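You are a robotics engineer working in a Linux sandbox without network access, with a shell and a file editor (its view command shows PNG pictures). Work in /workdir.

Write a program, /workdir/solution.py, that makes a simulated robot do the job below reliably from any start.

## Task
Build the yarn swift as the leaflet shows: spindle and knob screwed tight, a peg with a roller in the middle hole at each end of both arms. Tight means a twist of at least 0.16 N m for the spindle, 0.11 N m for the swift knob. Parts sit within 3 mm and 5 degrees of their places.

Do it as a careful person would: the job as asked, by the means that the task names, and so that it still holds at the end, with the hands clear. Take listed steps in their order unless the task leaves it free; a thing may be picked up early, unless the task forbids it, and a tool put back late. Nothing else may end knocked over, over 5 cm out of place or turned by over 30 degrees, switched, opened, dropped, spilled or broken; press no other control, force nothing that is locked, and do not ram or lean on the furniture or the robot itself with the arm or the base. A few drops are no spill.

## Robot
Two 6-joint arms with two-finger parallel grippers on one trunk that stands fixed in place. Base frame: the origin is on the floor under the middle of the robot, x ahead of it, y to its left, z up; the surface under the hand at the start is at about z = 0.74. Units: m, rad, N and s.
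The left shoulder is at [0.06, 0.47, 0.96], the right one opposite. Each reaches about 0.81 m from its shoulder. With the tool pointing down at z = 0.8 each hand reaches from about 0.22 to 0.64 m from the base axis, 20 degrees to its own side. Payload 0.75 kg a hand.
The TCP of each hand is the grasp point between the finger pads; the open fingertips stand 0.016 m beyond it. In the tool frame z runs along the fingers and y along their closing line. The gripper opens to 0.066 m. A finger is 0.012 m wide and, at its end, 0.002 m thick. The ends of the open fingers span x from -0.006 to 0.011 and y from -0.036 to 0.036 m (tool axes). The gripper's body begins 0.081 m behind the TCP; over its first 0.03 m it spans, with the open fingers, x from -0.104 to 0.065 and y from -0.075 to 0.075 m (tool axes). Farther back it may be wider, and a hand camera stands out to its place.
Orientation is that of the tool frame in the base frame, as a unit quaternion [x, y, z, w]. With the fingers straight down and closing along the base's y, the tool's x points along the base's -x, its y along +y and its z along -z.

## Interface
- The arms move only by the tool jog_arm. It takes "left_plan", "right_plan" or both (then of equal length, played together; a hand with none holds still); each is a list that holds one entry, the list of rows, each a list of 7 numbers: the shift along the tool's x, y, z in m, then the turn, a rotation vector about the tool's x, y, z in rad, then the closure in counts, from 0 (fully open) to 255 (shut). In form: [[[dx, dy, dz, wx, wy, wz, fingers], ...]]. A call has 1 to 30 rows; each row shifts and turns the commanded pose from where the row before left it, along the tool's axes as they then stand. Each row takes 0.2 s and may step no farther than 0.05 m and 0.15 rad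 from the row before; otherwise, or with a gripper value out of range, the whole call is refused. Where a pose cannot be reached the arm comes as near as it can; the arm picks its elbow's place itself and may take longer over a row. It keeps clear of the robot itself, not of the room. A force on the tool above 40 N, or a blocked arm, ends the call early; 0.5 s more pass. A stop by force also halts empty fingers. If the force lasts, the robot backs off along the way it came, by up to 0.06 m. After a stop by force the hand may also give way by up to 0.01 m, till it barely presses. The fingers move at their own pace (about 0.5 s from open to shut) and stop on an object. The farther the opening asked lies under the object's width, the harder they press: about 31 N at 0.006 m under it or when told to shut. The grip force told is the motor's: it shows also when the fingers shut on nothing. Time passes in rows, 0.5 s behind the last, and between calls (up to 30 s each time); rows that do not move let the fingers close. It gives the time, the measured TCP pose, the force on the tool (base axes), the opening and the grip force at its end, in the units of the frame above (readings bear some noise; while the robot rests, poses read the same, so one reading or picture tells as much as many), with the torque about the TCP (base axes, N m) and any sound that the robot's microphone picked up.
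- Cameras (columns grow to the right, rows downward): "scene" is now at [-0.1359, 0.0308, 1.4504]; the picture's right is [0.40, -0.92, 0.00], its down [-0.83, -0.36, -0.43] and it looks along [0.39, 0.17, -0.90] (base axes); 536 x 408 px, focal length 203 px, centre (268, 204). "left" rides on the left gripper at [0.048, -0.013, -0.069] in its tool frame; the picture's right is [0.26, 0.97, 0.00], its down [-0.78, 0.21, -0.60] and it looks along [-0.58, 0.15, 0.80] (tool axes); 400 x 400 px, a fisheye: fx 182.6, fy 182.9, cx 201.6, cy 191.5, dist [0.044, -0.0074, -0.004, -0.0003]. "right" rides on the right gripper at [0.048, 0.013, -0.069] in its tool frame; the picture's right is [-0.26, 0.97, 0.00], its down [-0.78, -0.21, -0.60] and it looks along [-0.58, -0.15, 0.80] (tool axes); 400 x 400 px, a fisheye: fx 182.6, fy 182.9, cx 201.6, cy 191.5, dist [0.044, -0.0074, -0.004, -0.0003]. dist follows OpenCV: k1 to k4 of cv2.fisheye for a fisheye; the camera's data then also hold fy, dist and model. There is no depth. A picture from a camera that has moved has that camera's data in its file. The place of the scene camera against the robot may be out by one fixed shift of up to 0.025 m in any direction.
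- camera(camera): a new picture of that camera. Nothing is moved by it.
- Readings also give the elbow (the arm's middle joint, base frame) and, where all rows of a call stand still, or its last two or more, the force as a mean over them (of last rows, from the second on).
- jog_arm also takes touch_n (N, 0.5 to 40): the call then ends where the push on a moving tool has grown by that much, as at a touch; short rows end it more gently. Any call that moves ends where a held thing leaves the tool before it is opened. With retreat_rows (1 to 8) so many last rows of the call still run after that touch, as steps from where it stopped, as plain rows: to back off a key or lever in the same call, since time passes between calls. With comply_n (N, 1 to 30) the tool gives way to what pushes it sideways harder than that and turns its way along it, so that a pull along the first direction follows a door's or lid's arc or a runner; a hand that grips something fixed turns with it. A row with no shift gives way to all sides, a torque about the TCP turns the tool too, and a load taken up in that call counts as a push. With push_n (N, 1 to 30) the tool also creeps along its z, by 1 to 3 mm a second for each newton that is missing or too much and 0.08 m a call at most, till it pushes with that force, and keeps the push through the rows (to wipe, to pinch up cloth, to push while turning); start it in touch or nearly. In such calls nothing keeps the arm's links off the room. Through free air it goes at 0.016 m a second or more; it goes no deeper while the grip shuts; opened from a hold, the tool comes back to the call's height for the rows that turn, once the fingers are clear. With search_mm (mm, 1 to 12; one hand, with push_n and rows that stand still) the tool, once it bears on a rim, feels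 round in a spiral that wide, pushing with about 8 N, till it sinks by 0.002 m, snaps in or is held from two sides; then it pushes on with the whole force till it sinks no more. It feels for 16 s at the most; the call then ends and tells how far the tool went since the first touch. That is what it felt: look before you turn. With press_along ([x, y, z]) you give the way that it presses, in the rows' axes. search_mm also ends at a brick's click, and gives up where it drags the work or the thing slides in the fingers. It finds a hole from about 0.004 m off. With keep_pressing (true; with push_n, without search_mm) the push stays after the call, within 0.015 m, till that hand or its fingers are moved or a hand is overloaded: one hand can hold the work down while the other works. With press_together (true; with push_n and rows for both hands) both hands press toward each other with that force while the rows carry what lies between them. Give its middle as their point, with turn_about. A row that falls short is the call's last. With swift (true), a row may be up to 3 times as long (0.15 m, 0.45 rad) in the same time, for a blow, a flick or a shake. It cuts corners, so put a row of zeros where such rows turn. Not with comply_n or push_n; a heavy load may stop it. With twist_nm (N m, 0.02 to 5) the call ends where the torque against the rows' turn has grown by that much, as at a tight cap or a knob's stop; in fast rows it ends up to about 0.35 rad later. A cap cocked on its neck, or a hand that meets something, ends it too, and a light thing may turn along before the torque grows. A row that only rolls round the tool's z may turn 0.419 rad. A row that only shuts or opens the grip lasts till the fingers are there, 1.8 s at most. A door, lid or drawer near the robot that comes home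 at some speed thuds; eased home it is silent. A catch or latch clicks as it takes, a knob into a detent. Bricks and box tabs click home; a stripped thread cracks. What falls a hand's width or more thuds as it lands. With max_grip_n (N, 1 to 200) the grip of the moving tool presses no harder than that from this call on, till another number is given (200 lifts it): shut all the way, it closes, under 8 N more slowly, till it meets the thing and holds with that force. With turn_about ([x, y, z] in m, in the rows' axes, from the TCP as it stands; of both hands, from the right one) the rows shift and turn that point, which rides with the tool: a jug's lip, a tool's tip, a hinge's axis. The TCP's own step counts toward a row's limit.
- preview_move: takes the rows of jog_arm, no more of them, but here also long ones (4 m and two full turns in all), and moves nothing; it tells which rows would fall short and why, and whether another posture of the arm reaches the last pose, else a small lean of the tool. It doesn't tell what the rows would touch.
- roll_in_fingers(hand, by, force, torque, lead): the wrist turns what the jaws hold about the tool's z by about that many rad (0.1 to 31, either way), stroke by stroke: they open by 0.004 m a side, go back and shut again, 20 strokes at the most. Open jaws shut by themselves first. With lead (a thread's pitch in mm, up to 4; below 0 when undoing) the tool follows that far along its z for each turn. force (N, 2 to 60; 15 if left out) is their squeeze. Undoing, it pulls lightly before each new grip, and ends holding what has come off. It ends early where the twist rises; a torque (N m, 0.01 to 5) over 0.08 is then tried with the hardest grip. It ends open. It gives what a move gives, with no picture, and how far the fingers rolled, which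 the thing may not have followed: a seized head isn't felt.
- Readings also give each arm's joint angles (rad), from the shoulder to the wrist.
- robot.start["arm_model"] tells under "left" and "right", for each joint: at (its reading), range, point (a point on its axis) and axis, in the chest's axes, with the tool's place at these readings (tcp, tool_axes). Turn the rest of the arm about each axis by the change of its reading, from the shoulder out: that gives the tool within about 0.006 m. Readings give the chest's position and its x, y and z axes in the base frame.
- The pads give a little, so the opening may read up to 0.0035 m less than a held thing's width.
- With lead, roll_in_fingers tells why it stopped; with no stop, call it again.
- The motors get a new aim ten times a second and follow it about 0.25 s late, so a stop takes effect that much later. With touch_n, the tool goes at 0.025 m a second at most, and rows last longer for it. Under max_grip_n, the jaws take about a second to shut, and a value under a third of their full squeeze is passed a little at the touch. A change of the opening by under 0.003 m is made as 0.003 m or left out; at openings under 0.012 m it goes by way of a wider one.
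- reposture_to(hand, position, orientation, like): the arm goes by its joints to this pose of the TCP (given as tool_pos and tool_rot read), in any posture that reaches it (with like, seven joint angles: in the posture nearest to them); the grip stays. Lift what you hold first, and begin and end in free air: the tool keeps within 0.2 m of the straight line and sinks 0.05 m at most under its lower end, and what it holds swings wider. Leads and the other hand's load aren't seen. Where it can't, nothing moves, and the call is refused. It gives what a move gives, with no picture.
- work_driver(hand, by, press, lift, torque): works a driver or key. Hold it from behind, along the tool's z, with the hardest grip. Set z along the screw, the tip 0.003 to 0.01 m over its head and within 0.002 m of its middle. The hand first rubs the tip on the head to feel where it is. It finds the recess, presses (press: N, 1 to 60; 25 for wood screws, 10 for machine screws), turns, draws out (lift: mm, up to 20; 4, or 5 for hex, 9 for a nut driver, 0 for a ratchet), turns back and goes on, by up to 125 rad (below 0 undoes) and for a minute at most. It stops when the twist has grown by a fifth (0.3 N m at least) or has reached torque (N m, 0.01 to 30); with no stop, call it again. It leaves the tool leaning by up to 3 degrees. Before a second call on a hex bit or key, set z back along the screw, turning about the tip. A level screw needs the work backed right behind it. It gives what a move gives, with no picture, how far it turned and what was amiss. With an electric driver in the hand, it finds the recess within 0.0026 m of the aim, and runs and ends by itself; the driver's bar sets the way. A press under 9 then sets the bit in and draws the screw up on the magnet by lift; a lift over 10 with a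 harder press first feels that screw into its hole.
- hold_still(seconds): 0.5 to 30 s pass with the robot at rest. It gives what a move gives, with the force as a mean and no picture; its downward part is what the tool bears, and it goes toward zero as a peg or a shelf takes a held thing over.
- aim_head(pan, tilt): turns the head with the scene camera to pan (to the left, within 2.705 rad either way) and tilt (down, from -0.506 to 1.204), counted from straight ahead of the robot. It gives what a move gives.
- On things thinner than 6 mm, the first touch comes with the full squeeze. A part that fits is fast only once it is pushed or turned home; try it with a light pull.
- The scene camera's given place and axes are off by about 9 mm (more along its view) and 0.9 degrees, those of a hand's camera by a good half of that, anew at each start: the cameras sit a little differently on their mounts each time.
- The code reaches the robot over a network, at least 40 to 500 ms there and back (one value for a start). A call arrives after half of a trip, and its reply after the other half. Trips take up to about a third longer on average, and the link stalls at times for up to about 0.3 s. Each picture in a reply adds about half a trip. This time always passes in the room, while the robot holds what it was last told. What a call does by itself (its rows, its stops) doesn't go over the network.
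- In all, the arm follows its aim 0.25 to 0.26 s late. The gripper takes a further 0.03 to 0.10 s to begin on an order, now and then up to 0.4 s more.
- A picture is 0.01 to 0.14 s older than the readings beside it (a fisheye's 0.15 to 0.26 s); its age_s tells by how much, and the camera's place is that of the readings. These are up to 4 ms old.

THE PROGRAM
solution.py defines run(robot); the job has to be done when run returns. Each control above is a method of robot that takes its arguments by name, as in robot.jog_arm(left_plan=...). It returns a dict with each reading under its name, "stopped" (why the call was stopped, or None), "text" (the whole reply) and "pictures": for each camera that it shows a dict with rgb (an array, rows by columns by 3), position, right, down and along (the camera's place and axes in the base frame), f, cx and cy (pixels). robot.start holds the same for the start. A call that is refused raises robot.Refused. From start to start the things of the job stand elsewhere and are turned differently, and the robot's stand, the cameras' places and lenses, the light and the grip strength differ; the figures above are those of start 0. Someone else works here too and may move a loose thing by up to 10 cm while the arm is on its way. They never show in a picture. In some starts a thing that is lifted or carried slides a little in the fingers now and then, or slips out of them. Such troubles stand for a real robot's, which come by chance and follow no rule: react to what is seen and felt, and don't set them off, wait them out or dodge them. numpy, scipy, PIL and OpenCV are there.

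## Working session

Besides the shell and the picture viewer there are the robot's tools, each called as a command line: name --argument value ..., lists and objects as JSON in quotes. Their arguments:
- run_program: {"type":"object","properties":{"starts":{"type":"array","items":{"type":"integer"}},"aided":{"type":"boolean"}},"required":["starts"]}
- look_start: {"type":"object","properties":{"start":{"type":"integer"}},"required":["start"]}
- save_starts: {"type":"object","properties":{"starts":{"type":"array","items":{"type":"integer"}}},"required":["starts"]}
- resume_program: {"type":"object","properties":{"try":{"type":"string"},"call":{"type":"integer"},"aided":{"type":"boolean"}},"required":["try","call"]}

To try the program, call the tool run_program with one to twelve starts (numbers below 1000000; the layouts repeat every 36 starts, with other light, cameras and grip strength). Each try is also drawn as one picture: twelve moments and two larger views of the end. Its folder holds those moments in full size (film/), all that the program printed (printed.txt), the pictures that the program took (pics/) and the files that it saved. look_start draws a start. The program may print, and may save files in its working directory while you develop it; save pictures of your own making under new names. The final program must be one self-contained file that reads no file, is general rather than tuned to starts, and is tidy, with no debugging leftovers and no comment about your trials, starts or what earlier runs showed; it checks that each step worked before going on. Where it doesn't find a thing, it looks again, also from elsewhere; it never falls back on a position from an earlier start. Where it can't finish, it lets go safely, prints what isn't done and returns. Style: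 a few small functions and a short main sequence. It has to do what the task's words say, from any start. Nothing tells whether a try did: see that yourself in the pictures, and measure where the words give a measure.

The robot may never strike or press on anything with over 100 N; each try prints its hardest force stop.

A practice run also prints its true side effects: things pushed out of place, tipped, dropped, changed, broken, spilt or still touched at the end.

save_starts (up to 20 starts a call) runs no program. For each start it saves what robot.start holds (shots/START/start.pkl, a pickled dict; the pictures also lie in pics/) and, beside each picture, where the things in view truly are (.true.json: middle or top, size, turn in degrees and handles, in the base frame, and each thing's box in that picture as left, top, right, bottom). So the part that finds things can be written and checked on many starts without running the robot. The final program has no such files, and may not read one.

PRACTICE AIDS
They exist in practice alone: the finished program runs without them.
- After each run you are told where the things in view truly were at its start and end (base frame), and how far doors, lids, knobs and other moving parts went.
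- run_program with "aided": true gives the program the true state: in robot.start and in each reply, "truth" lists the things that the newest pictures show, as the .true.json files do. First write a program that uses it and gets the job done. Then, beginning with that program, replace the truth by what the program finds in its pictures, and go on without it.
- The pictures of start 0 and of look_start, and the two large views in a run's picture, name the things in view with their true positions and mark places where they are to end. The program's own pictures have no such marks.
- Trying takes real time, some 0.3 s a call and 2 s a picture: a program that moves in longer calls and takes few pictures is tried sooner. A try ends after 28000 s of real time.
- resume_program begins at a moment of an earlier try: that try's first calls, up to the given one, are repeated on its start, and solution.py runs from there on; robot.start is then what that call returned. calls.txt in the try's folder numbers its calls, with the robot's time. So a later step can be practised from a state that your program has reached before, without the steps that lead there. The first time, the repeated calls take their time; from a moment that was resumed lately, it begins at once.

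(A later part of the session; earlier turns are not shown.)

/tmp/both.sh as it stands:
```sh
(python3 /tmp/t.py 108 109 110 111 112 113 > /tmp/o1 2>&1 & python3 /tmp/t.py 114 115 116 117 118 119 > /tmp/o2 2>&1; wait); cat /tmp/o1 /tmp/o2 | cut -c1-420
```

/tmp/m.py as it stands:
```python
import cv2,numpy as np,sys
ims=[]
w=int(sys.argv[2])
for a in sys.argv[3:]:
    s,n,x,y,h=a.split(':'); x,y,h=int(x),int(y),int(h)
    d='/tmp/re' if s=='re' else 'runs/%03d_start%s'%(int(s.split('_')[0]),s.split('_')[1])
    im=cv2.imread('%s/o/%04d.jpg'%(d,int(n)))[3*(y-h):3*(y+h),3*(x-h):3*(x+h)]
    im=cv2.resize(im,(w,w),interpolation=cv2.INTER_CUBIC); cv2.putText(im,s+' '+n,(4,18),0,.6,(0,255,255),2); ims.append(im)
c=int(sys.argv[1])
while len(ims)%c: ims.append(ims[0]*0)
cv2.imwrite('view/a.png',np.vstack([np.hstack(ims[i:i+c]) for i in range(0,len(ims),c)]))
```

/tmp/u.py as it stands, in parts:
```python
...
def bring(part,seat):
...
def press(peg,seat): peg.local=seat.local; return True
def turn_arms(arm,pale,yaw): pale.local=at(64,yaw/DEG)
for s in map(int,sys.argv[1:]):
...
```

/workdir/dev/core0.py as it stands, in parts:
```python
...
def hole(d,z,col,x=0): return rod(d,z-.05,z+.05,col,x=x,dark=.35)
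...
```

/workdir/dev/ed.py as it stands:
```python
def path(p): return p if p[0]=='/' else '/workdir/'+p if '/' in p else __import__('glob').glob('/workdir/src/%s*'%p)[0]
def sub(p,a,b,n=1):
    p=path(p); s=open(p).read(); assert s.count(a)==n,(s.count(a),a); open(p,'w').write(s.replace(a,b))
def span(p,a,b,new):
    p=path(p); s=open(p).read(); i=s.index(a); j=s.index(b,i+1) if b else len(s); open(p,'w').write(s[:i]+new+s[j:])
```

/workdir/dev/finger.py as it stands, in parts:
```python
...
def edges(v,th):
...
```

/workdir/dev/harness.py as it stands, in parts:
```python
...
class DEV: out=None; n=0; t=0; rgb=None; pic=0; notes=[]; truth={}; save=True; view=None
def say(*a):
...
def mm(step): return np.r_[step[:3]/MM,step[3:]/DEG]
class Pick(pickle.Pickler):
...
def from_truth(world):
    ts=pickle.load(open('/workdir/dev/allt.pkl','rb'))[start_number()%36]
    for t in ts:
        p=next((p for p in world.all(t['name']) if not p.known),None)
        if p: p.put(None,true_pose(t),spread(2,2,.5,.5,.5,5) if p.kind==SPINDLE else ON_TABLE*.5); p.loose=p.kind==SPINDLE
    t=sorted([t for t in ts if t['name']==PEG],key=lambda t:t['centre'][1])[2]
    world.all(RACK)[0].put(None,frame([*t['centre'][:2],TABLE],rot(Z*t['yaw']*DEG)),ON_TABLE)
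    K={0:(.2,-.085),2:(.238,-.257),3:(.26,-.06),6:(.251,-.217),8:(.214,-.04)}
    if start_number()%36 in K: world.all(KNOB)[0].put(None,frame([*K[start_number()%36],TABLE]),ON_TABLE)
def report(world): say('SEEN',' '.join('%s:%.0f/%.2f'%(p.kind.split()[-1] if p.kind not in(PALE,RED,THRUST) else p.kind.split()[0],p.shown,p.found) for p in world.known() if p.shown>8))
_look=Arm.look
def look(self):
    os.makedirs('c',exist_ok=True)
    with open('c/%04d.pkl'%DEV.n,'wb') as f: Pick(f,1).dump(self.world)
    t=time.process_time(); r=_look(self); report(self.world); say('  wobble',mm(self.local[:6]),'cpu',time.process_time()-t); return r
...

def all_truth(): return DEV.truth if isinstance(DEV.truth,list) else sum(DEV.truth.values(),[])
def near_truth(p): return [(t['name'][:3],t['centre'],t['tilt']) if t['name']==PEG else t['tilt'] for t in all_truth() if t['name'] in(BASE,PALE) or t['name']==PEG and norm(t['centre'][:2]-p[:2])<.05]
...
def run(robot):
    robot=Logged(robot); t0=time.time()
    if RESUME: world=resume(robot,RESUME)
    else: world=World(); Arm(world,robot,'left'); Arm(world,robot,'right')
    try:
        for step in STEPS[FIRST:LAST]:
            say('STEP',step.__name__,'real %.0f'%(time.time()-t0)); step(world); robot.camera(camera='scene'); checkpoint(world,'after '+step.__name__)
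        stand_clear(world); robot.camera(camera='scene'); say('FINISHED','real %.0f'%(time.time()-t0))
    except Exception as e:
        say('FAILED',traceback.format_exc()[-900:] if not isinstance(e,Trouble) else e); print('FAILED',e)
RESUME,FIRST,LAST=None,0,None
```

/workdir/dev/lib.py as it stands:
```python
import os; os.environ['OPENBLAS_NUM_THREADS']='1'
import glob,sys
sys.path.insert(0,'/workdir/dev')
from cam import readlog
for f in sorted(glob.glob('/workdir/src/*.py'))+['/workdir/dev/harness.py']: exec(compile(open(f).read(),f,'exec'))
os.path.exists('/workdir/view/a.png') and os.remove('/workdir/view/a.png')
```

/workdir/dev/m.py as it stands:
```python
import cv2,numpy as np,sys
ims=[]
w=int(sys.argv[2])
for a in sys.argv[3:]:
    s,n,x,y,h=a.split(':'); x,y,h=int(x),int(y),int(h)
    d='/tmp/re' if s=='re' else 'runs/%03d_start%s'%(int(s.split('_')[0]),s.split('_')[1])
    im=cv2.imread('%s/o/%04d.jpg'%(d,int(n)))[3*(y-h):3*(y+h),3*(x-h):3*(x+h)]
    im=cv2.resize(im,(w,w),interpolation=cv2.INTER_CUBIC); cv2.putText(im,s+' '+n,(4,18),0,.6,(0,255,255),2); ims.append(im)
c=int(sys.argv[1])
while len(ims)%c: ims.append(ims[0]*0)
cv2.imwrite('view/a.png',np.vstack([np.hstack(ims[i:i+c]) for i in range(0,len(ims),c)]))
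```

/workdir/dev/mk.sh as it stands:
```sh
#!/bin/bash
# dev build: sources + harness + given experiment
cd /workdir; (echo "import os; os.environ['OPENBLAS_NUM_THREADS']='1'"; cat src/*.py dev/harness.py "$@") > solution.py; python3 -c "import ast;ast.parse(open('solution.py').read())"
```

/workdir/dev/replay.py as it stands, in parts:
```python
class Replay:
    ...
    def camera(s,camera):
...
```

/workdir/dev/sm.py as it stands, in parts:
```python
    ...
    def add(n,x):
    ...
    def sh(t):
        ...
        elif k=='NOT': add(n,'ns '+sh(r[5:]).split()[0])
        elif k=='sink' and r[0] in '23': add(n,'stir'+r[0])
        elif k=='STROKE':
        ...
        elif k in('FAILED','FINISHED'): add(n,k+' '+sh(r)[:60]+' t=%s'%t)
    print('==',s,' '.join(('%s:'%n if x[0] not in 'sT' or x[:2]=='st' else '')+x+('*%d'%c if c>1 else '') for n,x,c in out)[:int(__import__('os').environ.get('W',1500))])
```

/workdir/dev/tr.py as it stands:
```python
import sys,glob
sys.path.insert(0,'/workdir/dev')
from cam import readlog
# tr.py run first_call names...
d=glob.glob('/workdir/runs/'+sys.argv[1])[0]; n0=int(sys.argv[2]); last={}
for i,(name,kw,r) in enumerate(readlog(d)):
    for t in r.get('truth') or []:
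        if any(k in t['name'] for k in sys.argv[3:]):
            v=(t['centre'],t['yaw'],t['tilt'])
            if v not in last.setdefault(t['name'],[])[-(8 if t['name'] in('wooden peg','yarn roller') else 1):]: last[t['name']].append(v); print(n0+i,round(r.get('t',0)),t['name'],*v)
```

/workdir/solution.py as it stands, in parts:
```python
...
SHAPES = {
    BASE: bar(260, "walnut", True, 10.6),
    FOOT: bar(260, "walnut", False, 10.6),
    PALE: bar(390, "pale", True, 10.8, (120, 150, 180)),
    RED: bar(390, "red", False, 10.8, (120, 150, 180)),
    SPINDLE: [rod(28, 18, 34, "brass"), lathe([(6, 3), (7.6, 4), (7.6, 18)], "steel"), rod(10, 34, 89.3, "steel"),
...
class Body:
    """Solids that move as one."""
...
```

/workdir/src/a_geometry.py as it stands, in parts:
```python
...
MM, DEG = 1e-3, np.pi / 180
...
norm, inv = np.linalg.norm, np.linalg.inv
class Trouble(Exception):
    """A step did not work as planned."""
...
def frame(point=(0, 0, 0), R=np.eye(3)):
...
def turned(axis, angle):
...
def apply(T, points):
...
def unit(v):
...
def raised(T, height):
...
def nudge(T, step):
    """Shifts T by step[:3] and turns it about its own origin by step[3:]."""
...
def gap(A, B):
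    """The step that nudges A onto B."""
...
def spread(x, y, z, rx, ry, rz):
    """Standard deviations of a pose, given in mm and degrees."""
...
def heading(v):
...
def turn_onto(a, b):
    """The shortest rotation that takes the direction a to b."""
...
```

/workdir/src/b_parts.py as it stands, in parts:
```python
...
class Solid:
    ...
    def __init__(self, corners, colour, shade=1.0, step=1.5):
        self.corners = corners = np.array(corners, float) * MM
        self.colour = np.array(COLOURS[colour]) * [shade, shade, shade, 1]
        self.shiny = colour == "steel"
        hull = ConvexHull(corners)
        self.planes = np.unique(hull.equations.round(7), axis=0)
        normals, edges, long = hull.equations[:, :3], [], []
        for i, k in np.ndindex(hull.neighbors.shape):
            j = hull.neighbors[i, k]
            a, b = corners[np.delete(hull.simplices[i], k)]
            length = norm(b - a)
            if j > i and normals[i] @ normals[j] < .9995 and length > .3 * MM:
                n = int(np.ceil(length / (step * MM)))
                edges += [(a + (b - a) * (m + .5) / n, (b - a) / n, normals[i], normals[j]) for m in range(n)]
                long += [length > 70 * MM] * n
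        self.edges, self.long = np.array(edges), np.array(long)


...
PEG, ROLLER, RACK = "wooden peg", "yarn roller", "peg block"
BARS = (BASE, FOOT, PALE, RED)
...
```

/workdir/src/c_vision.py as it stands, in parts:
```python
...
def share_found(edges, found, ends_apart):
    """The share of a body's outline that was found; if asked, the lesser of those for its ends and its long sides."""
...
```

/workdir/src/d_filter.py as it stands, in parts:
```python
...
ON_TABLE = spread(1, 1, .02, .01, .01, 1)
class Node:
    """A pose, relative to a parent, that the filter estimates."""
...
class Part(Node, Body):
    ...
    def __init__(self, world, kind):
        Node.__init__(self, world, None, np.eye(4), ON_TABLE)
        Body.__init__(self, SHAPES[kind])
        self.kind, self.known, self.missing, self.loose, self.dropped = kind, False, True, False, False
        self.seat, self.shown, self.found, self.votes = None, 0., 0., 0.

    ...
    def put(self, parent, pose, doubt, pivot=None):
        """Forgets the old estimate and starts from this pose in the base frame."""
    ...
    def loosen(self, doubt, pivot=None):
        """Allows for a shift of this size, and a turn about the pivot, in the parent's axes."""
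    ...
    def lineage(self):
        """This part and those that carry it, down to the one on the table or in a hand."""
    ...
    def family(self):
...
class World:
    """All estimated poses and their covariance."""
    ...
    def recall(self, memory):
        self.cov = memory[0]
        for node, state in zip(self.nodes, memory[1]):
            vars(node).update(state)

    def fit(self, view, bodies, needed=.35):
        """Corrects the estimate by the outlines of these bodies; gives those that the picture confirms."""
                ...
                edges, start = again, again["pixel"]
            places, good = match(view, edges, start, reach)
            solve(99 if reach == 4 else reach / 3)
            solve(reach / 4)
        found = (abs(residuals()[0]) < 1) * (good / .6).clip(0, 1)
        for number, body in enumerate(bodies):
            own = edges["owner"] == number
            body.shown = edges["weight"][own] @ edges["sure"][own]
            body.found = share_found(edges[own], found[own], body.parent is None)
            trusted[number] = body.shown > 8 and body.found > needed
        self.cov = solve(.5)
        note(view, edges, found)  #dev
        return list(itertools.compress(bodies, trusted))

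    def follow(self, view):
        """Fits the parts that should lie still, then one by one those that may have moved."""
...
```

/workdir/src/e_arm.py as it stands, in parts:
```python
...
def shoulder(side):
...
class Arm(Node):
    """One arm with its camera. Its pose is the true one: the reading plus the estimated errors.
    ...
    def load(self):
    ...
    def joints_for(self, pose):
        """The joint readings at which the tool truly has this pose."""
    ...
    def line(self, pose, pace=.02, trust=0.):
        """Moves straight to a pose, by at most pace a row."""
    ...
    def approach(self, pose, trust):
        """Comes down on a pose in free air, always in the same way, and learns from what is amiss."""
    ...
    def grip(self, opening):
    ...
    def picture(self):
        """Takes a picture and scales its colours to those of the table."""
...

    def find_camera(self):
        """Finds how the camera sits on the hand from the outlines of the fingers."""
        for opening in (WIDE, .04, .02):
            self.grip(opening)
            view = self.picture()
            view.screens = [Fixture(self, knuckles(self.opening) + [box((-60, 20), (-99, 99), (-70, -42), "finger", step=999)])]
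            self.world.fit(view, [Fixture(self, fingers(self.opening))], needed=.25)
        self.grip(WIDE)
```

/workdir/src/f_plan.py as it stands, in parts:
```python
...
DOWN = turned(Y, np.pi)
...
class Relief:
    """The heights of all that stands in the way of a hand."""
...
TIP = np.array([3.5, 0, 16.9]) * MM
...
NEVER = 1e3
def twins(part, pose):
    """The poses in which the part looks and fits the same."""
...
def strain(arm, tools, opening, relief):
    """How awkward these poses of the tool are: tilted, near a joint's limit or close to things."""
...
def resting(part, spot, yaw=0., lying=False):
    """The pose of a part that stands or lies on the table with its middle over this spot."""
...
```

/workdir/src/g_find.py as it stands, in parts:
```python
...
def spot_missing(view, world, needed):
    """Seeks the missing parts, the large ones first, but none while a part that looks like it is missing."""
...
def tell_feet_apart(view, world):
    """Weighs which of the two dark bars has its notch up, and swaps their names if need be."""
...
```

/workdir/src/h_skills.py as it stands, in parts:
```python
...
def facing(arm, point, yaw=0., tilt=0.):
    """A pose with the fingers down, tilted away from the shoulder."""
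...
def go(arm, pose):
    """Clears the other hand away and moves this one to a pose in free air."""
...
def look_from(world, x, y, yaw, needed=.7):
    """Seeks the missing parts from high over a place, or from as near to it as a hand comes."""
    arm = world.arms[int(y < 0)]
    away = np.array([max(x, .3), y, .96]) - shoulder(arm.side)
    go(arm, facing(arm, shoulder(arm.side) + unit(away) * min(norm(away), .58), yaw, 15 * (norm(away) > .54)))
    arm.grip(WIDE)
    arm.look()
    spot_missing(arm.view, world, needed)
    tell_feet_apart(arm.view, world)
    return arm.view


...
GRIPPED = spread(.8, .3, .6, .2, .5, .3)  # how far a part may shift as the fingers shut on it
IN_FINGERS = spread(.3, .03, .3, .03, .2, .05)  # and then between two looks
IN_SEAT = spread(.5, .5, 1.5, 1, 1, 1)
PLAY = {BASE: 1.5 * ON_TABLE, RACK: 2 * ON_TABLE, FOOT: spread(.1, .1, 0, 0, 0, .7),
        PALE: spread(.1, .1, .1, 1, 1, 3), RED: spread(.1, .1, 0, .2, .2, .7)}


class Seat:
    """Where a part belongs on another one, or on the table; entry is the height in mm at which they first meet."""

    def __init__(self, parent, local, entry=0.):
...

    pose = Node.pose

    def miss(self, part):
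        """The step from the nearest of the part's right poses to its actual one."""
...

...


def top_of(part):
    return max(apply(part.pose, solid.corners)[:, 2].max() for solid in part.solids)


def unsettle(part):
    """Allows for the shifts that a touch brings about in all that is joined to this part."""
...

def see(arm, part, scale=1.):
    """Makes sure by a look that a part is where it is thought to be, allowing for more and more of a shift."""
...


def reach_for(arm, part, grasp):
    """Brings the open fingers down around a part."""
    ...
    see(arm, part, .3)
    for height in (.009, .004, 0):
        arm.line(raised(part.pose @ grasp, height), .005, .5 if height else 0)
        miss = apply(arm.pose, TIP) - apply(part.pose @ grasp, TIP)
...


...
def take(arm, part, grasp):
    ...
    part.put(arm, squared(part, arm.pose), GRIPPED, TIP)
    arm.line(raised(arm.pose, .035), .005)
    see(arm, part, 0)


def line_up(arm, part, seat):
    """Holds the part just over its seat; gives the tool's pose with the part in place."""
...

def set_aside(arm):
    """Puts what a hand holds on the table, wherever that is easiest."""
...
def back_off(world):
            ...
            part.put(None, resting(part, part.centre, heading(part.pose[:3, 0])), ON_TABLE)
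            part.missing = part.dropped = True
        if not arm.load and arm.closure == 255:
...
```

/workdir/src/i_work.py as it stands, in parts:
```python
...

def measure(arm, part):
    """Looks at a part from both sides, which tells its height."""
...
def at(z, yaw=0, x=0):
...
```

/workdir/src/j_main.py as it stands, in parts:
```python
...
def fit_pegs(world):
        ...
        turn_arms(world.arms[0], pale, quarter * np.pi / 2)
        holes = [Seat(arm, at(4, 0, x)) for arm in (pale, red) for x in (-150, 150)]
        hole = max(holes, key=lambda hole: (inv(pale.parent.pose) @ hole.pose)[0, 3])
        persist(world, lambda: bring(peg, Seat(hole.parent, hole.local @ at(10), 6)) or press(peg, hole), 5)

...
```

```bash
cd /workdir && mkdir -p old/ctx5 && cp -r src dev/harness.py old/ctx5/ && python3 - <<'E'
import sys; sys.path.insert(0,'/workdir/dev')
from ed import *
sub('b_','length > 70 * MM','length > 90 * MM')
sub('d_','share_found(edges[own], found[own], body.parent is None)','share_found(edges[own], found[own], not isinstance(body.parent, Part))')
sub('d_','self.cov = memory[0]\n','self.cov = memory[0].copy()\n')
sub('d_','self.dropped','self.handled')
sub('g_','part.dropped','part.handled',2)
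span('e_','    def look(self):','    def find_camera','')
sub('g_','''    arm.look()
    spot_missing(arm.view, world, needed)
    tell_feet_apart(arm.view, world)
    return arm.view''','''    view = arm.picture()
    world.follow(view)
    spot_missing(view, world, needed)
    tell_feet_apart(view, world)
    return view''')
span('h_','class Seat:','def top_of','''RETRIES = np.array([(0, 0), (1.5, 0), (-1.5, 0), (0, 1.5), (0, -1.5)]) * MM  # shifts across the tool


class Seat:
    """Where a part belongs on another one, or on the table; entry is the height in mm at which they first meet."""

    def __init__(self, parent, local, entry=0.):
        self.parent, self.local, self.entry = parent, local, entry * MM

    pose = Node.pose

    def miss(self, part):
        """The step from the nearest of the part's right poses to its actual one."""
        return min((gap(twin, part.pose) for twin in twins(part, self.pose)), key=norm)

    def has(self, part):
        miss = self.miss(part)
        near = norm(miss[:3]) < (2.8 if self.parent else 15) * MM and norm(miss[3:5]) < 4.5 * DEG
        return near and part.parent is self.parent and not part.missing

    def receive(self, arm, tool):
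        """Lowers the held part until the tool has this pose, feeling around where it catches; tells if it is in."""
        height, stirs = height_over(arm, tool), 0
        while height > 1.2 * MM:
            arm.line(raised(tool, max(height - 9 * MM, -MM)), .003)
            before, height = height, height_over(arm, tool)
            say('sink', 0, height / MM, mm(gap(tool, arm.pose)), arm.force)  #dev
            while before - height < 3 * MM:
                if height < 2.5 * MM or not self.parent or arm.load.kind not in BARS and height < self.entry - .022:
                    return True
                if stirs > 1 + (arm.load.kind in BARS):
                    return False
                stirs += 1
                stir(arm, raised(tool, height), (1.3 + .7 * stirs) * MM)
                before, height = height, height_over(arm, tool)
                say('sink', stirs, height / MM, mm(gap(tool, arm.pose)), arm.force)  #dev
        arm.run(arm.joints_for(np.array([tool] * 3)), 4 if self.parent and arm.load.kind != ROLLER else 1)
        return True

    def expect(self, part):
        """Notes where a part should come to rest once it is let go."""
        pose = part.pose @ raised(DOWN, part.high[2]) if part.pose[2, 2] < -.7 else part.pose
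        if self.parent:
            upright = turn_onto(pose[:3, 2], self.pose[:3, 2]) @ pose[:3, :3]
            part.put(self.parent, frame(self.pose[:3, 3], upright), IN_SEAT)
        elif pose[2, 2] < .7:
            part.put(None, resting(part, part.centre, heading(pose[:3, 2]), True), spread(5, 5, .3, .5, .5, 5), part.centre)
        else:
            part.put(None, resting(part, part.centre, heading(pose[:3, 0])), ON_TABLE)


def height_over(arm, tool):
    return apply(arm.pose, TIP)[2] - apply(tool, TIP)[2]


def stir(arm, tool, radius):
    """Circles and twists about a pose while pushing down lightly."""
    turns = np.arange(1, 25) * np.pi / 4
    steps = np.c_[np.cos(turns), np.sin(turns), np.zeros((24, 3)), 8 * np.sin(turns * .6)]
    arm.run(arm.joints_for(nudge(tool, steps * radius * np.sin(turns / 6)[:, None])), 4)


''')
sub('h_','''RED: spread(.1, .1, 0, .2, .2, .7)}


RETRIES''','''RED: spread(.1, .1, 0, .2, .2, .7)}
RETRIES''')
span('h_','def see(','def reach_for','''def sees(arm, part, scale):
    """Looks whether a part is where it is thought to be; a larger shift is believed only if it fits clearly better."""
    world, view, held = arm.world, arm.picture(), part.parent is arm
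    doubt = IN_FINGERS if held else IN_SEAT if part.parent or part.pose[2, 2] < .7 else ON_TABLE
    before, fits = world.memory(), []
    for scale in (scale, 8, 25) if held else (scale, 4, 10):
        world.recall(before)
        part.loosen(scale * doubt, TIP if held else None)
        if fits and isinstance(part.parent, Part):
            unsettle(part)
        found = (part in world.follow(view)) * part.found
        fits.append((found - .1 * len(fits), world.memory()))
        if found > (.75 if held else .5):
            break
    merit, memory = max(fits, key=lambda fit: fit[0])
    if merit != fits[0][0] or not merit: say('NOT SEEN' if not merit else 'SHIFTED', part.kind, part.shown, [round(float(f[0]), 2) for f in fits])  #dev
    world.recall(memory)
    return merit > 0


def see(arm, part, scale):
    """Makes sure of a part by a look, or else gives it up for lost."""
    if not sees(arm, part, scale):
        root = part.lineage()[-1]
        for member in root.family() if root.kind == RACK else [part]:
            member.missing = part.parent is not arm
        raise Trouble(f"the {part.kind} is not where it was thought to be")


def see_from_both_sides(arm, part):
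    above = arm.pose
    for side in (1, -1):
        arm.line(above @ frame((.01, side * .045, 0)))
        see(arm, part, 0)


''')
sub('h_','''    for height in (.009, .004, 0):
''','''    part.handled = True
    for height in (.009, .004, 0):
''')
sub('h_','''    arm.line(raised(arm.pose, .035), .005)
    see(arm, part, 0)''','''    arm.line(raised(arm.pose, .035), .005)
    sees(arm, part, 0)''')
span('h_','def line_up(','def set_aside','''def line_up(arm, part, seat, twin, shift):
    """Holds the part just over its seat; gives the tool's pose with the part in place."""
    for attempt in range(7):
        (see if seat.parent else sees)(arm, part, 1 if attempt else 3)
        tool = seat.pose @ twin @ inv(part.local)
        aside = shift @ [np.cross(tool[:3, 1], -Z), tool[:3, 1]]
        tool, miss = frame(aside) @ tool, gap(seat.pose, part.pose @ inv(twin))[:3] - aside
        miss -= miss[2] * seat.pose[:3, 2]
        say('LINE UP', mm(gap(seat.pose, part.pose @ inv(twin))), miss / MM)  #dev
        if attempt > 1 and norm(miss[:2]) < (.5 + .12 * attempt) * MM or attempt and not seat.parent:
            break
        arm.approach(seat.over(tool, seat.entry + (.004 if attempt else .012)), 1 / min(attempt + 1, 3))
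    return tool


def let_go(arm, part, seat):
    """Opens the fingers, draws the hand up and sees where the part has come to rest."""
    arm.line(arm.pose)
    seat.expect(part)
    unsettle(part)
    arm.grip(arm.opening + 14 * MM)
    arm.line(raised(arm.pose, .055), .01)
    see(arm, part, 0)


def put_down(arm, part, seat):
    """Takes the held part to its seat and lowers it, each time a little elsewhere until it goes in."""
    options = twins(part, seat.pose)
    tools = options @ inv(part.local)
    cost = strain(arm, tools, arm.opening + 12 * MM, Relief(arm.world, but=[part]))
    if cost.min() >= NEVER:
        raise Trouble(f"the {part.kind} cannot be put in place as it is held")
    twin = inv(seat.pose) @ options[cost.argmin()]
    go(arm, seat.over(tools[cost.argmin()], seat.entry + .035))
    for shift in RETRIES:
        if part.kind == ROLLER and seat.parent:  # from straight above, it hides its peg
            seat.parent.loosen(spread(0, 0, 0, .7, .7, 0))
            see_from_both_sides(arm, seat.parent)
        if seat.receive(arm, line_up(arm, part, seat, twin, shift)):
            let_go(arm, part, seat)
            say('PLACED', part.kind, mm(seat.miss(part)))  #dev
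            return
        say('RETRY', part.kind)  #dev
        arm.line(seat.over(arm.pose, seat.entry + .02 - seat.miss(part)[2]), .005)
        part.loosen(GRIPPED * (1, 1, 1, 1, 6, 1), TIP)
        unsettle(seat.parent)
    raise Trouble(f"the {part.kind} does not go in")


''')
sub('h_','part.missing = part.dropped = True','part.missing = True')
sub('h_','''    def miss(self, part):''','''    def over(self, pose, height):
        """A pose drawn back along the seat's axis."""
        return frame(height * (self.pose[:3, 2] if self.parent else Z)) @ pose

    def miss(self, part):''')
sub('h_','arm.line(raised(tool, max(height - 9 * MM, -MM)), .003)','arm.line(self.over(tool, max(height - 9 * MM, -MM)), .003)')
sub('h_','stir(arm, raised(tool, height),','stir(arm, self.over(tool, height),')
E
```

```text
Traceback (most recent call last):
  File "<stdin>", line 9, in <module>
  File "/workdir/dev/ed.py", line 3, in sub
    p=path(p); s=open(p).read(); assert s.count(a)==n,(s.count(a),a); open(p,'w').write(s.replace(a,b))
                                        ^^^^^^^^^^^^^
AssertionError: (0, '    arm.look()\n    spot_missing(arm.view, world, needed)\n    tell_feet_apart(arm.view, world)\n    return arm.view')
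```

```bash
cd /workdir && cmd=$(ls -td /tmp/bash_jobs.*/* | head -3); python3 - <<'E'
import sys; sys.path.insert(0,'/workdir/dev')
from ed import *
sub('h_','''    arm.look()
    spot_missing(arm.view, world, needed)
    tell_feet_apart(arm.view, world)
    return arm.view''','''    view = arm.picture()
    world.follow(view)
    spot_missing(view, world, needed)
    tell_feet_apart(view, world)
    return view''')
span('h_','class Seat:','def top_of','''RETRIES = np.array([(0, 0), (1.5, 0), (-1.5, 0), (0, 1.5), (0, -1.5)]) * MM  # shifts across the tool


class Seat:
    """Where a part belongs on another one, or on the table; entry is the height in mm at which they first meet."""

    def __init__(self, parent, local, entry=0.):
        self.parent, self.local, self.entry = parent, local, entry * MM

    pose = Node.pose

    def over(self, pose, height):
        """A pose drawn back along the seat's axis."""
        return frame(height * (self.pose[:3, 2] if self.parent else Z)) @ pose

    def miss(self, part):
        """The step from the nearest of the part's right poses to its actual one."""
        return min((gap(twin, part.pose) for twin in twins(part, self.pose)), key=norm)

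    def has(self, part):
        miss = self.miss(part)
        near = norm(miss[:3]) < (2.8 if self.parent else 15) * MM and norm(miss[3:5]) < 4.5 * DEG
        return near and part.parent is self.parent and not part.missing

    def receive(self, arm, tool):
        """Lowers the held part until the tool has this pose, feeling around where it catches; tells if it is in."""
        height, stirs = height_over(arm, tool), 0
        while height > 1.2 * MM:
            arm.line(self.over(tool, max(height - 9 * MM, -MM)), .003)
            before, height = height, height_over(arm, tool)
            say('sink', 0, height / MM, mm(gap(self.over(tool, height), arm.pose)), arm.force)  #dev
            while before - height < 3 * MM:
                if height < 2.5 * MM or not self.parent or arm.load.kind == ROLLER and height < self.entry - .022:
                    return True
                if stirs == (3 if arm.load.kind in BARS else 2):
                    return False
                stirs += 1
                stir(arm, self.over(tool, height), (1.3 + .7 * stirs) * MM)
                before, height = height, height_over(arm, tool)
                say('sink', stirs, height / MM, mm(gap(self.over(tool, height), arm.pose)), arm.force)  #dev
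        arm.run(arm.joints_for(np.array([tool] * 3)), 4 if self.parent and arm.load.kind != ROLLER else 1)
        return True

    def expect(self, part):
        """Notes where a part should come to rest once it is let go."""
        pose = part.pose @ raised(DOWN, part.high[2]) if part.pose[2, 2] < -.7 else part.pose
        if self.parent:
            upright = turn_onto(pose[:3, 2], self.pose[:3, 2]) @ pose[:3, :3]
            part.put(self.parent, frame(self.pose[:3, 3], upright), IN_SEAT)
        elif pose[2, 2] < .7:
            part.put(None, resting(part, part.centre, heading(pose[:3, 2]), True), spread(5, 5, .3, .5, .5, 5), part.centre)
        else:
            part.put(None, resting(part, part.centre, heading(pose[:3, 0])), ON_TABLE)


def height_over(arm, tool):
    return apply(arm.pose, TIP)[2] - apply(tool, TIP)[2]


def stir(arm, tool, radius):
    """Circles and twists about a pose while pushing down lightly."""
    turns = np.arange(1, 25) * np.pi / 4
    steps = np.c_[np.cos(turns), np.sin(turns), np.zeros((24, 3)), 8 * np.sin(turns * .6)]
    arm.run(arm.joints_for(nudge(tool, steps * radius * np.sin(turns / 6)[:, None])), 4)


''')
sub('h_','''RED: spread(.1, .1, 0, .2, .2, .7)}


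RETRIES''','''RED: spread(.1, .1, 0, .2, .2, .7)}
RETRIES''')
span('h_','def see(','def reach_for','''def sees(arm, part, scale):
    """Looks whether a part is where it is thought to be; a larger shift is believed only if it fits clearly better."""
    world, view, held = arm.world, arm.picture(), part.parent is arm
    doubt = IN_FINGERS if held else IN_SEAT if part.parent or part.pose[2, 2] < .7 else ON_TABLE
    before, fits = world.memory(), []
    for scale in (scale, 8, 25) if held else (scale, 4, 10):
        world.recall(before)
        part.loosen(scale * doubt, TIP if held else None)
        if fits and isinstance(part.parent, Part):
            unsettle(part)
        found = (part in world.follow(view)) * part.found
        fits.append((found - .1 * len(fits), world.memory()))
        if found > (.75 if held else .5):
            break
    merit, memory = max(fits, key=lambda fit: fit[0])
    if merit != fits[0][0] or not merit: say('NOT SEEN' if not merit else 'SHIFTED', part.kind, part.shown, [round(float(f[0]), 2) for f in fits])  #dev
    world.recall(memory)
    return merit > 0


def see(arm, part, scale):
    """Makes sure of a part by a look, or else gives it up for lost."""
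    if not sees(arm, part, scale):
        root = part.lineage()[-1]
        for member in root.family() if root.kind == RACK else [part]:
            member.missing = part.parent is not arm
        raise Trouble(f"the {part.kind} is not where it was thought to be")


def see_from_both_sides(arm, part):
    above = arm.pose
    for side in (1, -1):
        arm.line(above @ frame((.01, side * .045, 0)))
        sees(arm, part, 0)


''')
sub('h_','''    for height in (.009, .004, 0):
''','''    part.handled = True
    for height in (.009, .004, 0):
''')
sub('h_','''    arm.line(raised(arm.pose, .035), .005)
    see(arm, part, 0)''','''    arm.line(raised(arm.pose, .035), .005)
    sees(arm, part, 0)''')
span('h_','def line_up(','def set_aside','''def line_up(arm, part, seat, twin, shift):
    """Holds the part just over its seat; gives the tool's pose with the part in place."""
    for attempt in range(7):
        (see if seat.parent else sees)(arm, part, 1 if attempt else 3)
        tool = seat.pose @ twin @ inv(part.local)
        aside = shift @ [np.cross(tool[:3, 1], -Z), tool[:3, 1]]
        tool, miss = frame(aside) @ tool, apply(inv(seat.pose), (part.pose @ inv(twin))[:3, 3] - aside)
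        say('LINE UP', miss / MM, gap(seat.pose, part.pose @ inv(twin))[3:] / DEG)  #dev
        if attempt > 1 and norm(miss[:2]) < (.5 + .12 * attempt) * MM or attempt and not seat.parent:
            break
        arm.approach(seat.over(tool, seat.entry + (.004 if attempt else .012)), 1 / min(attempt + 1, 3))
    return tool


def let_go(arm, part, seat):
    """Opens the fingers, draws the hand up and sees where the part has come to rest."""
    arm.line(arm.pose)
    seat.expect(part)
    unsettle(part)
    arm.grip(arm.opening + 14 * MM)
    arm.line(raised(arm.pose, .055), .01)
    see(arm, part, 0)


def put_down(arm, part, seat):
    """Takes the held part to its seat and lowers it, each time a little elsewhere until it goes in."""
    options = twins(part, seat.pose)
    tools = options @ inv(part.local)
    cost = strain(arm, tools, arm.opening + 12 * MM, Relief(arm.world, but=[part]))
    if cost.min() >= NEVER:
        raise Trouble(f"the {part.kind} cannot be put in place as it is held")
    twin = inv(seat.pose) @ options[cost.argmin()]
    go(arm, seat.over(tools[cost.argmin()], seat.entry + .035))
    for shift in RETRIES:
        if part.kind == ROLLER and seat.parent:  # from straight above, it hides its peg
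            seat.parent.loosen(spread(0, 0, 0, .7, .7, 0))
            see_from_both_sides(arm, seat.parent)
        if seat.receive(arm, line_up(arm, part, seat, twin, shift)):
            let_go(arm, part, seat)
            say('PLACED', part.kind, mm(seat.miss(part)))  #dev
            return
        say('RETRY', part.kind)  #dev
        arm.line(seat.over(arm.pose, seat.entry + .025 - seat.miss(part)[2]), .005)
        part.loosen(GRIPPED * (1, 1, 1, 1, 6, 1), TIP)
        unsettle(seat.parent)
    raise Trouble(f"the {part.kind} does not go in")


''')
sub('h_','part.missing = part.dropped = True','part.missing = True')
sub('h_','''        sees(arm, part, 0)


def reach_for''','''        sees(arm, part, 0)
    arm.line(above)


def reach_for''')
span('i_','def measure(','def turn_arms','''class Hole(Seat):
    """A peg's tight hole in one of the swift's arms, which dips under a push."""

    def __init__(self, bar, x):
        super().__init__(bar, at(4, 0, x), 16)

    def has(self, peg):
        """Whether the peg stands in the hole, deep or not."""
        miss = self.miss(peg)
        return peg.parent is self.parent and not peg.missing and norm(miss[:2]) < 4 * MM and norm(miss[3:5]) < 12 * DEG

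    def bear_down(self, arm, tool, most):
        """Pushes harder and harder toward this pose of the tool, going along with the dip."""
        hub = apply(self.parent.pose, .01 * Z)
        axis = unit(np.cross(Z, self.pose[:3, 3] - hub))

        def dipped(degrees, height):
            return frame(hub) @ turned(axis, degrees * DEG) @ frame(-hub) @ raised(tool, height)

        proud = height_over(arm, tool)
        arm.run(arm.joints_for(dipped(np.linspace(1, 4.5, 6), proud)))
        for push in np.arange(2, most + 1, 1.5):
            dips = np.full(3, 5 + .15 * push)
            arm.run(arm.joints_for(dipped(dips, height_over(arm, dipped(dips[0], 0)))), push)
            proud = height_over(arm, dipped(dips[0], 0))
            say('press', push, proud / MM, arm.force, near_truth(self.pose[:3, 3]))  #dev
            if proud < -6 * MM:
                break
        arm.run(arm.joints_for(dipped(np.linspace(dips[0] - 1, .5, 6), proud)))

    def receive(self, arm, tool):
        arm.line(raised(tool, 11 * MM), .003)
        self.bear_down(arm, tool, 14)
        return True

    def expect(self, peg):
        peg.put(self.parent, raised(self.pose, MM), spread(.2, .2, 3, 1.5, 1.5, 0))


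def press(peg, hole):
    """Pushes a peg, which the grip could not get all the way in, on with the shut fingertips."""
    world, top = peg.world, apply(hole.pose, peg.high * Z)
    ways = [(arm, facing(arm, top, heading(top - shoulder(arm.side)) / DEG, tilt) @ frame(-TIP - X * min(tilt / 2, 4) * MM))
            for arm in world.arms for tilt in (0, 8, 16, 24, 32, 40)]
    relief = Relief(world, but=[peg])
    arm, tool = min(ways, key=lambda way: strain(way[0], raised(way[1], [.05]), 0, relief) + norm(way[0].pose[:3, 3] - top))

    def over_top(height):
        return frame(apply(peg.pose, peg.high * Z) - top + height * Z) @ tool

    go(arm, over_top(.035))
    see_from_both_sides(arm, peg)
    say('PRESSED', mm(hole.miss(peg)), near_truth(top))  #dev
    if abs(hole.miss(peg)[2]) < 2 * MM or not hole.has(peg):
        return hole.has(peg)
    arm.grip(0)
    for trust in (1, .5):
        arm.approach(over_top(.025), trust)
    see(arm, peg, .3)
    arm.approach(over_top(.004), .5)
    arm.line(over_top(-.002), .002)
    hole.bear_down(arm, over_top(-hole.miss(peg)[2]), 23)
    arm.line(raised(tool, .045), .006)
    arm.grip(.03)
    hole.expect(peg)
    unsettle(peg)
    see(arm, peg, 0)
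    return False


''')
sub('j_','[Seat(arm, at(4, 0, x)) for arm in (pale, red)','[Hole(bar, x) for bar in (pale, red)')
sub('j_','bring(peg, Seat(hole.parent, hole.local @ at(10), 6)) or press(peg, hole), 5','bring(peg, hole) or press(peg, hole), 4')
span('dev/harness.py','_look=Arm.look','def all_truth','''_picture,_follow,_say=Arm.picture,World.follow,say
def _look(arm): arm.view=_picture(arm); return _follow(arm.world,arm.view)
def picture(self):
    os.makedirs('c',exist_ok=True)
    with open('c/%04d.pkl'%DEV.n,'wb') as f: Pick(f,1).dump(self.world)
    return _picture(self)
def follow(self,view):
    DEV.notes=[]; t=time.process_time(); r=_follow(self,view); report(self); say('  wobble',mm(view.camera.parent.local[:6]),'cpu',time.process_time()-t); return r
Arm.picture,World.follow=picture,follow
class Enough(BaseException): pass
DEV.bad=0; DEV.limit=12
def say(*a):
    _say(*a); DEV.bad+={'TROUBLE':1,'MISSING':.15,'RETRY':.4}.get(a[0] if isinstance(a[0],str) else '',0)
    if DEV.bad>DEV.limit: DEV.bad=0; raise Enough('too much trouble')

''')
sub('dev/harness.py','except Exception as e:','except (Exception,Enough) as e:')
sub('dev/harness.py','isinstance(e,Trouble)','isinstance(e,(Trouble,Enough))')
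sub('dev/sm.py',"        elif k=='sink'","        elif k=='SHIFTED': add(n,'shift '+sh(r).split()[0])\n        elif k=='RETRY': add(n,'retry '+sh(r).split()[0])\n        elif k=='sink'")
sub('dev/sm.py',"x[:2]=='st'","x[:2] in('st','sh')")
E
grep -n "dropped\|\.look()\|measure(\|sink(" src/*.py dev/*.py /tmp/u.py /tmp/both.sh | cut -c1-140
```

```text
dev/x0.py:6:    for A in(R,L): A.find_camera(); A.look()
dev/x0.py:16:        ok=sink(arm,part,tool,push if stop is None else 2); say('SUNK',ok)
dev/x0.py:19:        let_go(arm,part,s.parent); arm.look(); say('PLACED',part.kind,mm(gap(s.pose,part.pose))); truth([part.kind,BASE])
dev/x0.py:32:    go(arm,raised(arc[0],.04)); arm.grip(.05); arm.look(); arm.approach(raised(pale.pose@local,.02),1); arm.line(pale.pose@loca
dev/x0.py:34:    pale.local=pale.local@turned(Z,angle); pale.loosen(spread(0,0,0,0,0,3)); arm.look(); truth([PALE,RED,BASE]); say('TURNED',h
```

```bash
cd /workdir && cat > /tmp/x.py <<'E'
_resume=resume
def resume(robot,path):
    world=_resume(robot,path)
    for p in world.parts: p.handled=False; Body.__init__(p,SHAPES[p.kind])
    arm=world.arms[1]; peg=arm.load; robot.camera(camera='scene')
    put_down(arm,peg,Hole(peg.seat.parent,peg.seat.local[0,3]/MM)); return world
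RESUME,FIRST='032_start7/c/0694.pkl',5
DEV.limit=5
E
dev/mk.sh /tmp/x.py; python3 -m pyflakes solution.py 2>&1 | head
```

```text
python3.13: No module named pyflakes
```

resume_program --try "032_start7" --call 694 --aided true

```text
start 7: the program ran to its end; ended at 2428 s after 619 calls; force stops 0; side effects: none; picture: runs/034_start7/film.png
truly, at the start (base frame, m): swift base middle [0.579, 0.231, 0.75], turned -177.0 degrees; cross foot middle [0.561, 0.431, 0.75], turned -166.0 degrees; riser sleeve middle [0.294, -0.087, 0.75], turned 81.0 degrees; thrust washer middle [0.396, -0.009, 0.744], turned 87.0 degrees; pale arm middle [0.601, 0.584, 0.75], turned -5.0 degrees; red arm middle [0.543, 0.684, 0.75], turned -5.0 degrees; top washer middle [0.462, 0.03, 0.744], turned -128.0 degrees; wooden peg middle [0.549, -0.075, 0.786], turned -109.0 degrees; yarn roller middle [0.536, 0.133, 0.765], turned -127.0 degrees; wooden peg middle [0.533, -0.117, 0.786], turned -109.0 degrees; yarn roller middle [0.571, 0.05, 0.765], turned -63.0 degrees; wooden peg middle [0.518, -0.16, 0.786], turned -109.0 degrees; yarn roller middle [0.433, -0.096, 0.765], turned -88.0 degrees; wooden peg middle [0.503, -0.202, 0.786], turned -109.0 degrees; yarn roller middle [0.355, -0.106, 0.765], turned -64.0 degrees; spindle middle [0.564, -0.033, 0.796], turned -109.0 degrees
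truly, at the end (base frame, m): swift base middle [0.407, 0.155, 0.75], turned -120.0 degrees; cross foot middle [0.407, 0.155, 0.75], turned 150.0 degrees; riser sleeve middle [0.407, 0.155, 0.786], turned 107.0 degrees; thrust washer middle [0.407, 0.155, 0.8], turned 61.0 degrees; pale arm middle [0.407, 0.155, 0.814], turned -120.0 degrees; red arm middle [0.407, 0.155, 0.814], turned 151.0 degrees; top washer middle [0.407, 0.155, 0.828], turned 111.0 degrees; wooden peg middle [0.333, 0.024, 0.851], turned -71.0 degrees; yarn roller middle [0.333, 0.024, 0.849], turned -79.0 degrees; yarn roller middle [0.538, 0.084, 0.849], turned 55.0 degrees; yarn roller middle [0.481, 0.286, 0.849], turned 114.0 degrees; wooden peg middle [0.539, 0.084, 0.851], turned 48.0 degrees; yarn roller middle [0.276, 0.226, 0.849], turned -142.0 degrees; spindle middle [0.407, 0.155, 0.794], turned -45.0 degrees; swift knob middle [0.407, 0.155, 0.844], turned 124.0 degrees; peg block middle [0.529, -0.121, 0.751], turned -111.0 degrees
```

```bash
cd /workdir; python3 dev/sm.py 34; grep -e " press " -e PRESSED -e sink -e PLACED runs/034_start7/log.txt | sed 's/  */ /g; s/\[ /[/g' | cut -c1-110 | awk '/press/{printf "%s/%.0f ",$4,$5; next} /sink/{printf "%s%.0f ",($4>0?"*":""),$5; next} {print ""; print}'
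```

```text
== 7 717:|PEGS 723:P3. 755:P0.5 787:ns peg 791:shift peg*4 829:!fingers have missed peg 834:shift peg 841:!fingers have missed peg 849:shift peg 853:!fingers have missed peg 858:ns peg 858:!peg lost 858:miss [peg] 929:P4.7 961:P0.9 985:ns peg 991:shift peg 1022:P0.9 1036:shift peg 1045:ns peg 1077:P1. 1078:|ROLLERS 1162:stir2 1162:retry roller 1216:shift roller 1234:stir2 1234:retry roller 1313:FINISHED real 1881 t=2428
2.0/13 3.5/12 5.0/11 6.5/11 8.0/9 9.5/7 11.0/3 12.5/-2 14.0/-9 
[717 1327] PLACED wooden peg [-0. -0. 0.9 0.8 -0.3 0. ]

[723 1337] PRESSED [0. -0. 3. 2.1 -0.9 0. ] [0, 0, ('woo', [0.32, 0.013, 0.853], 3)]
2.0/4 3.5/3 5.0/2 6.5/1 8.0/1 9.5/0 11.0/1 12.5/1 14.0/0 15.5/1 17.0/1 18.5/1 20.0/1 21.5/1 23.0/1 
[755 1388] PRESSED [-0. -0. 0.5 3.3 1. 0. ] [0, 0, ('woo', [0.317, 0.016, 0.85], 4)]
2.0/25 3.5/24 5.0/24 6.5/24 8.0/23 9.5/20 11.0/13 12.5/-4 14.0/-20 
[818 1507] PLACED wooden peg [9.3 -3.7 12.4 -2.8 -18.6 -0.7]
5 -1 
[885 1633] PLACED wooden peg [-0.7 -0.9 -0.1 0.1 0. -0.4]
2.0/14 3.5/13 5.0/13 6.5/11 8.0/10 9.5/6 11.0/1 12.5/-6 14.0/-14 
[923 1708] PLACED wooden peg [0. 0. 0.6 -0.8 2.3 0. ]

[929 1720] PRESSED [0.1 0.1 4.7 0.7 3.2 0. ] [0, 0, ('woo', [0.329, 0.028, 0.854], 177)]
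2.0/7 3.5/5 5.0/5 6.5/5 8.0/5 9.5/5 11.0/5 12.5/5 14.0/4 15.5/4 17.0/4 18.5/3 20.0/3 21.5/3 23.0/3 
[961 1771] PRESSED [0.1 0. 0.9 1.9 2.8 -0. ] [0, 0, ('woo', [0.327, 0.028, 0.85], 177)]
2.0/12 3.5/9 5.0/6 6.5/3 8.0/1 9.5/0 11.0/-1 12.5/-5 14.0/-11 
[1016 1876] PLACED wooden peg [0. -0. 1.7 0.3 0.4 -0. ]

[1022 1885] PRESSED [-0. -0.1 0.9 0.8 0.1 -0. ] [0, 0, ('woo', [0.328, 0.027, 0.851], 2)]
2.0/13 3.5/11 5.0/9 6.5/9 8.0/7 9.5/3 11.0/0 12.5/-5 14.0/-13 
[1071 1980] PLACED wooden peg [0. -0. 1.8 0.4 -0.2 -0. ]

[1077 1989] PRESSED [0. -0. 1. 0.3 0.2 -0. ] [0, 0, ('woo', [0.327, 0.028, 0.851], 1)]
67 56 47 40 32 24 15 8 1 
[1116 2052] PLACED yarn roller [-0.1 0.1 0. -0.2 -0.4 -0.4]
70 64 60 58 *56 *55 63 54 46 38 29 20 12 3 2 
[1186 2183] PLACED yarn roller [-0. -0.2 -0.2 -0.3 0.9 0.1]
64 60 58 *56 *55 67 58 50 42 33 24 15 7 -1 
[1263 2334] PLACED yarn roller [0.4 0.1 -1.4 -0.5 -0.7 0.2]
66 57 48 39 30 21 13 5 0 
[1310 2421] PLACED yarn roller [0.1 -0.4 -0.2 -1.6 -0.6 0.2]
```

View /workdir/runs/034_start7/film.png

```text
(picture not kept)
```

```bash
cd /workdir && W=130 dev/l 34 7 775 808 | grep -v CHECK; python3 dev/tr.py 034_start7 694 peg | awk '$1>=780 && $1<=808 && $7>-.19 && $8+0>.79' | head -20; python3 dev/m.py 4 390 34_7:781:200:150:90 34_7:787:200:150:90 34_7:791:200:150:90 34_7:793:200:150:90 34_7:795:200:150:90 34_7:797:200:150:90 34_7:799:200:150:90 34_7:801:200:150:90
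```

```text
[782 1449] at grasp [-0. 0.1 10. ]
[783 1451] at grasp [-0.2 0.7 2.5]
[784 1452] at grasp [0.3 0. -0.1]
[785 1453] GRIP wooden peg 8.7
[789 1460] LINE UP [-1.7 -1.7 55.2] [-0.3 0.5 2.4]
[791 1463] SHIFTED wooden peg 53.346 [0.59, 0.64, 0.42]
[791 1463] LINE UP [-3.7 0.3 30.9] [-1.7 2.7 0.3]
[793 1466] LINE UP [0.3 1.3 22.1] [0.2 0.2 -0. ]
[795 1470] LINE UP [0.5 2. 21. ] [0.1 0.2 -0.4]
[797 1473] LINE UP [0.2 1.9 21.9] [0.4 0.1 -0.6]
[799 1477] LINE UP [-0.4 1.3 20.8] [0.1 0.2 -0.2]
[801 1480] LINE UP [1.2 1.5 21.3] [0.3 -0.1 -0.2]
[805 1489] press 2.0 24.973 [2.1 2.8 7.8] [0, 5, ('woo', [0.319, 0.013, 0.853], 8)]
[806 1490] press 3.5 24.256 [2. 3.1 8.4] [0, 6, ('woo', [0.318, 0.013, 0.852], 9)]
[807 1492] press 5.0 23.653 [0.6 2. 11.5] [0, 6, ('woo', [0.317, 0.013, 0.851], 10)]
[808 1494] press 6.5 24.011 [-1.2 -0.9 11.5] [0, 6, ('woo', [0.317, 0.012, 0.85], 11)]
791 0 wooden peg [0.528, 0.062, 0.851] 16.0 4
794 1470 wooden peg [0.528, 0.062, 0.851] 16.0 3
800 1480 wooden peg [0.529, 0.063, 0.851] 16.0 3
803 1485 wooden peg [0.529, 0.063, 0.851] 17.0 3
805 1489 wooden peg [0.528, 0.061, 0.851] 17.0 4
806 1490 wooden peg [0.527, 0.059, 0.851] 16.0 4
807 1492 wooden peg [0.526, 0.058, 0.851] 16.0 4
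808 1494 wooden peg [0.527, 0.059, 0.851] 16.0 5
```

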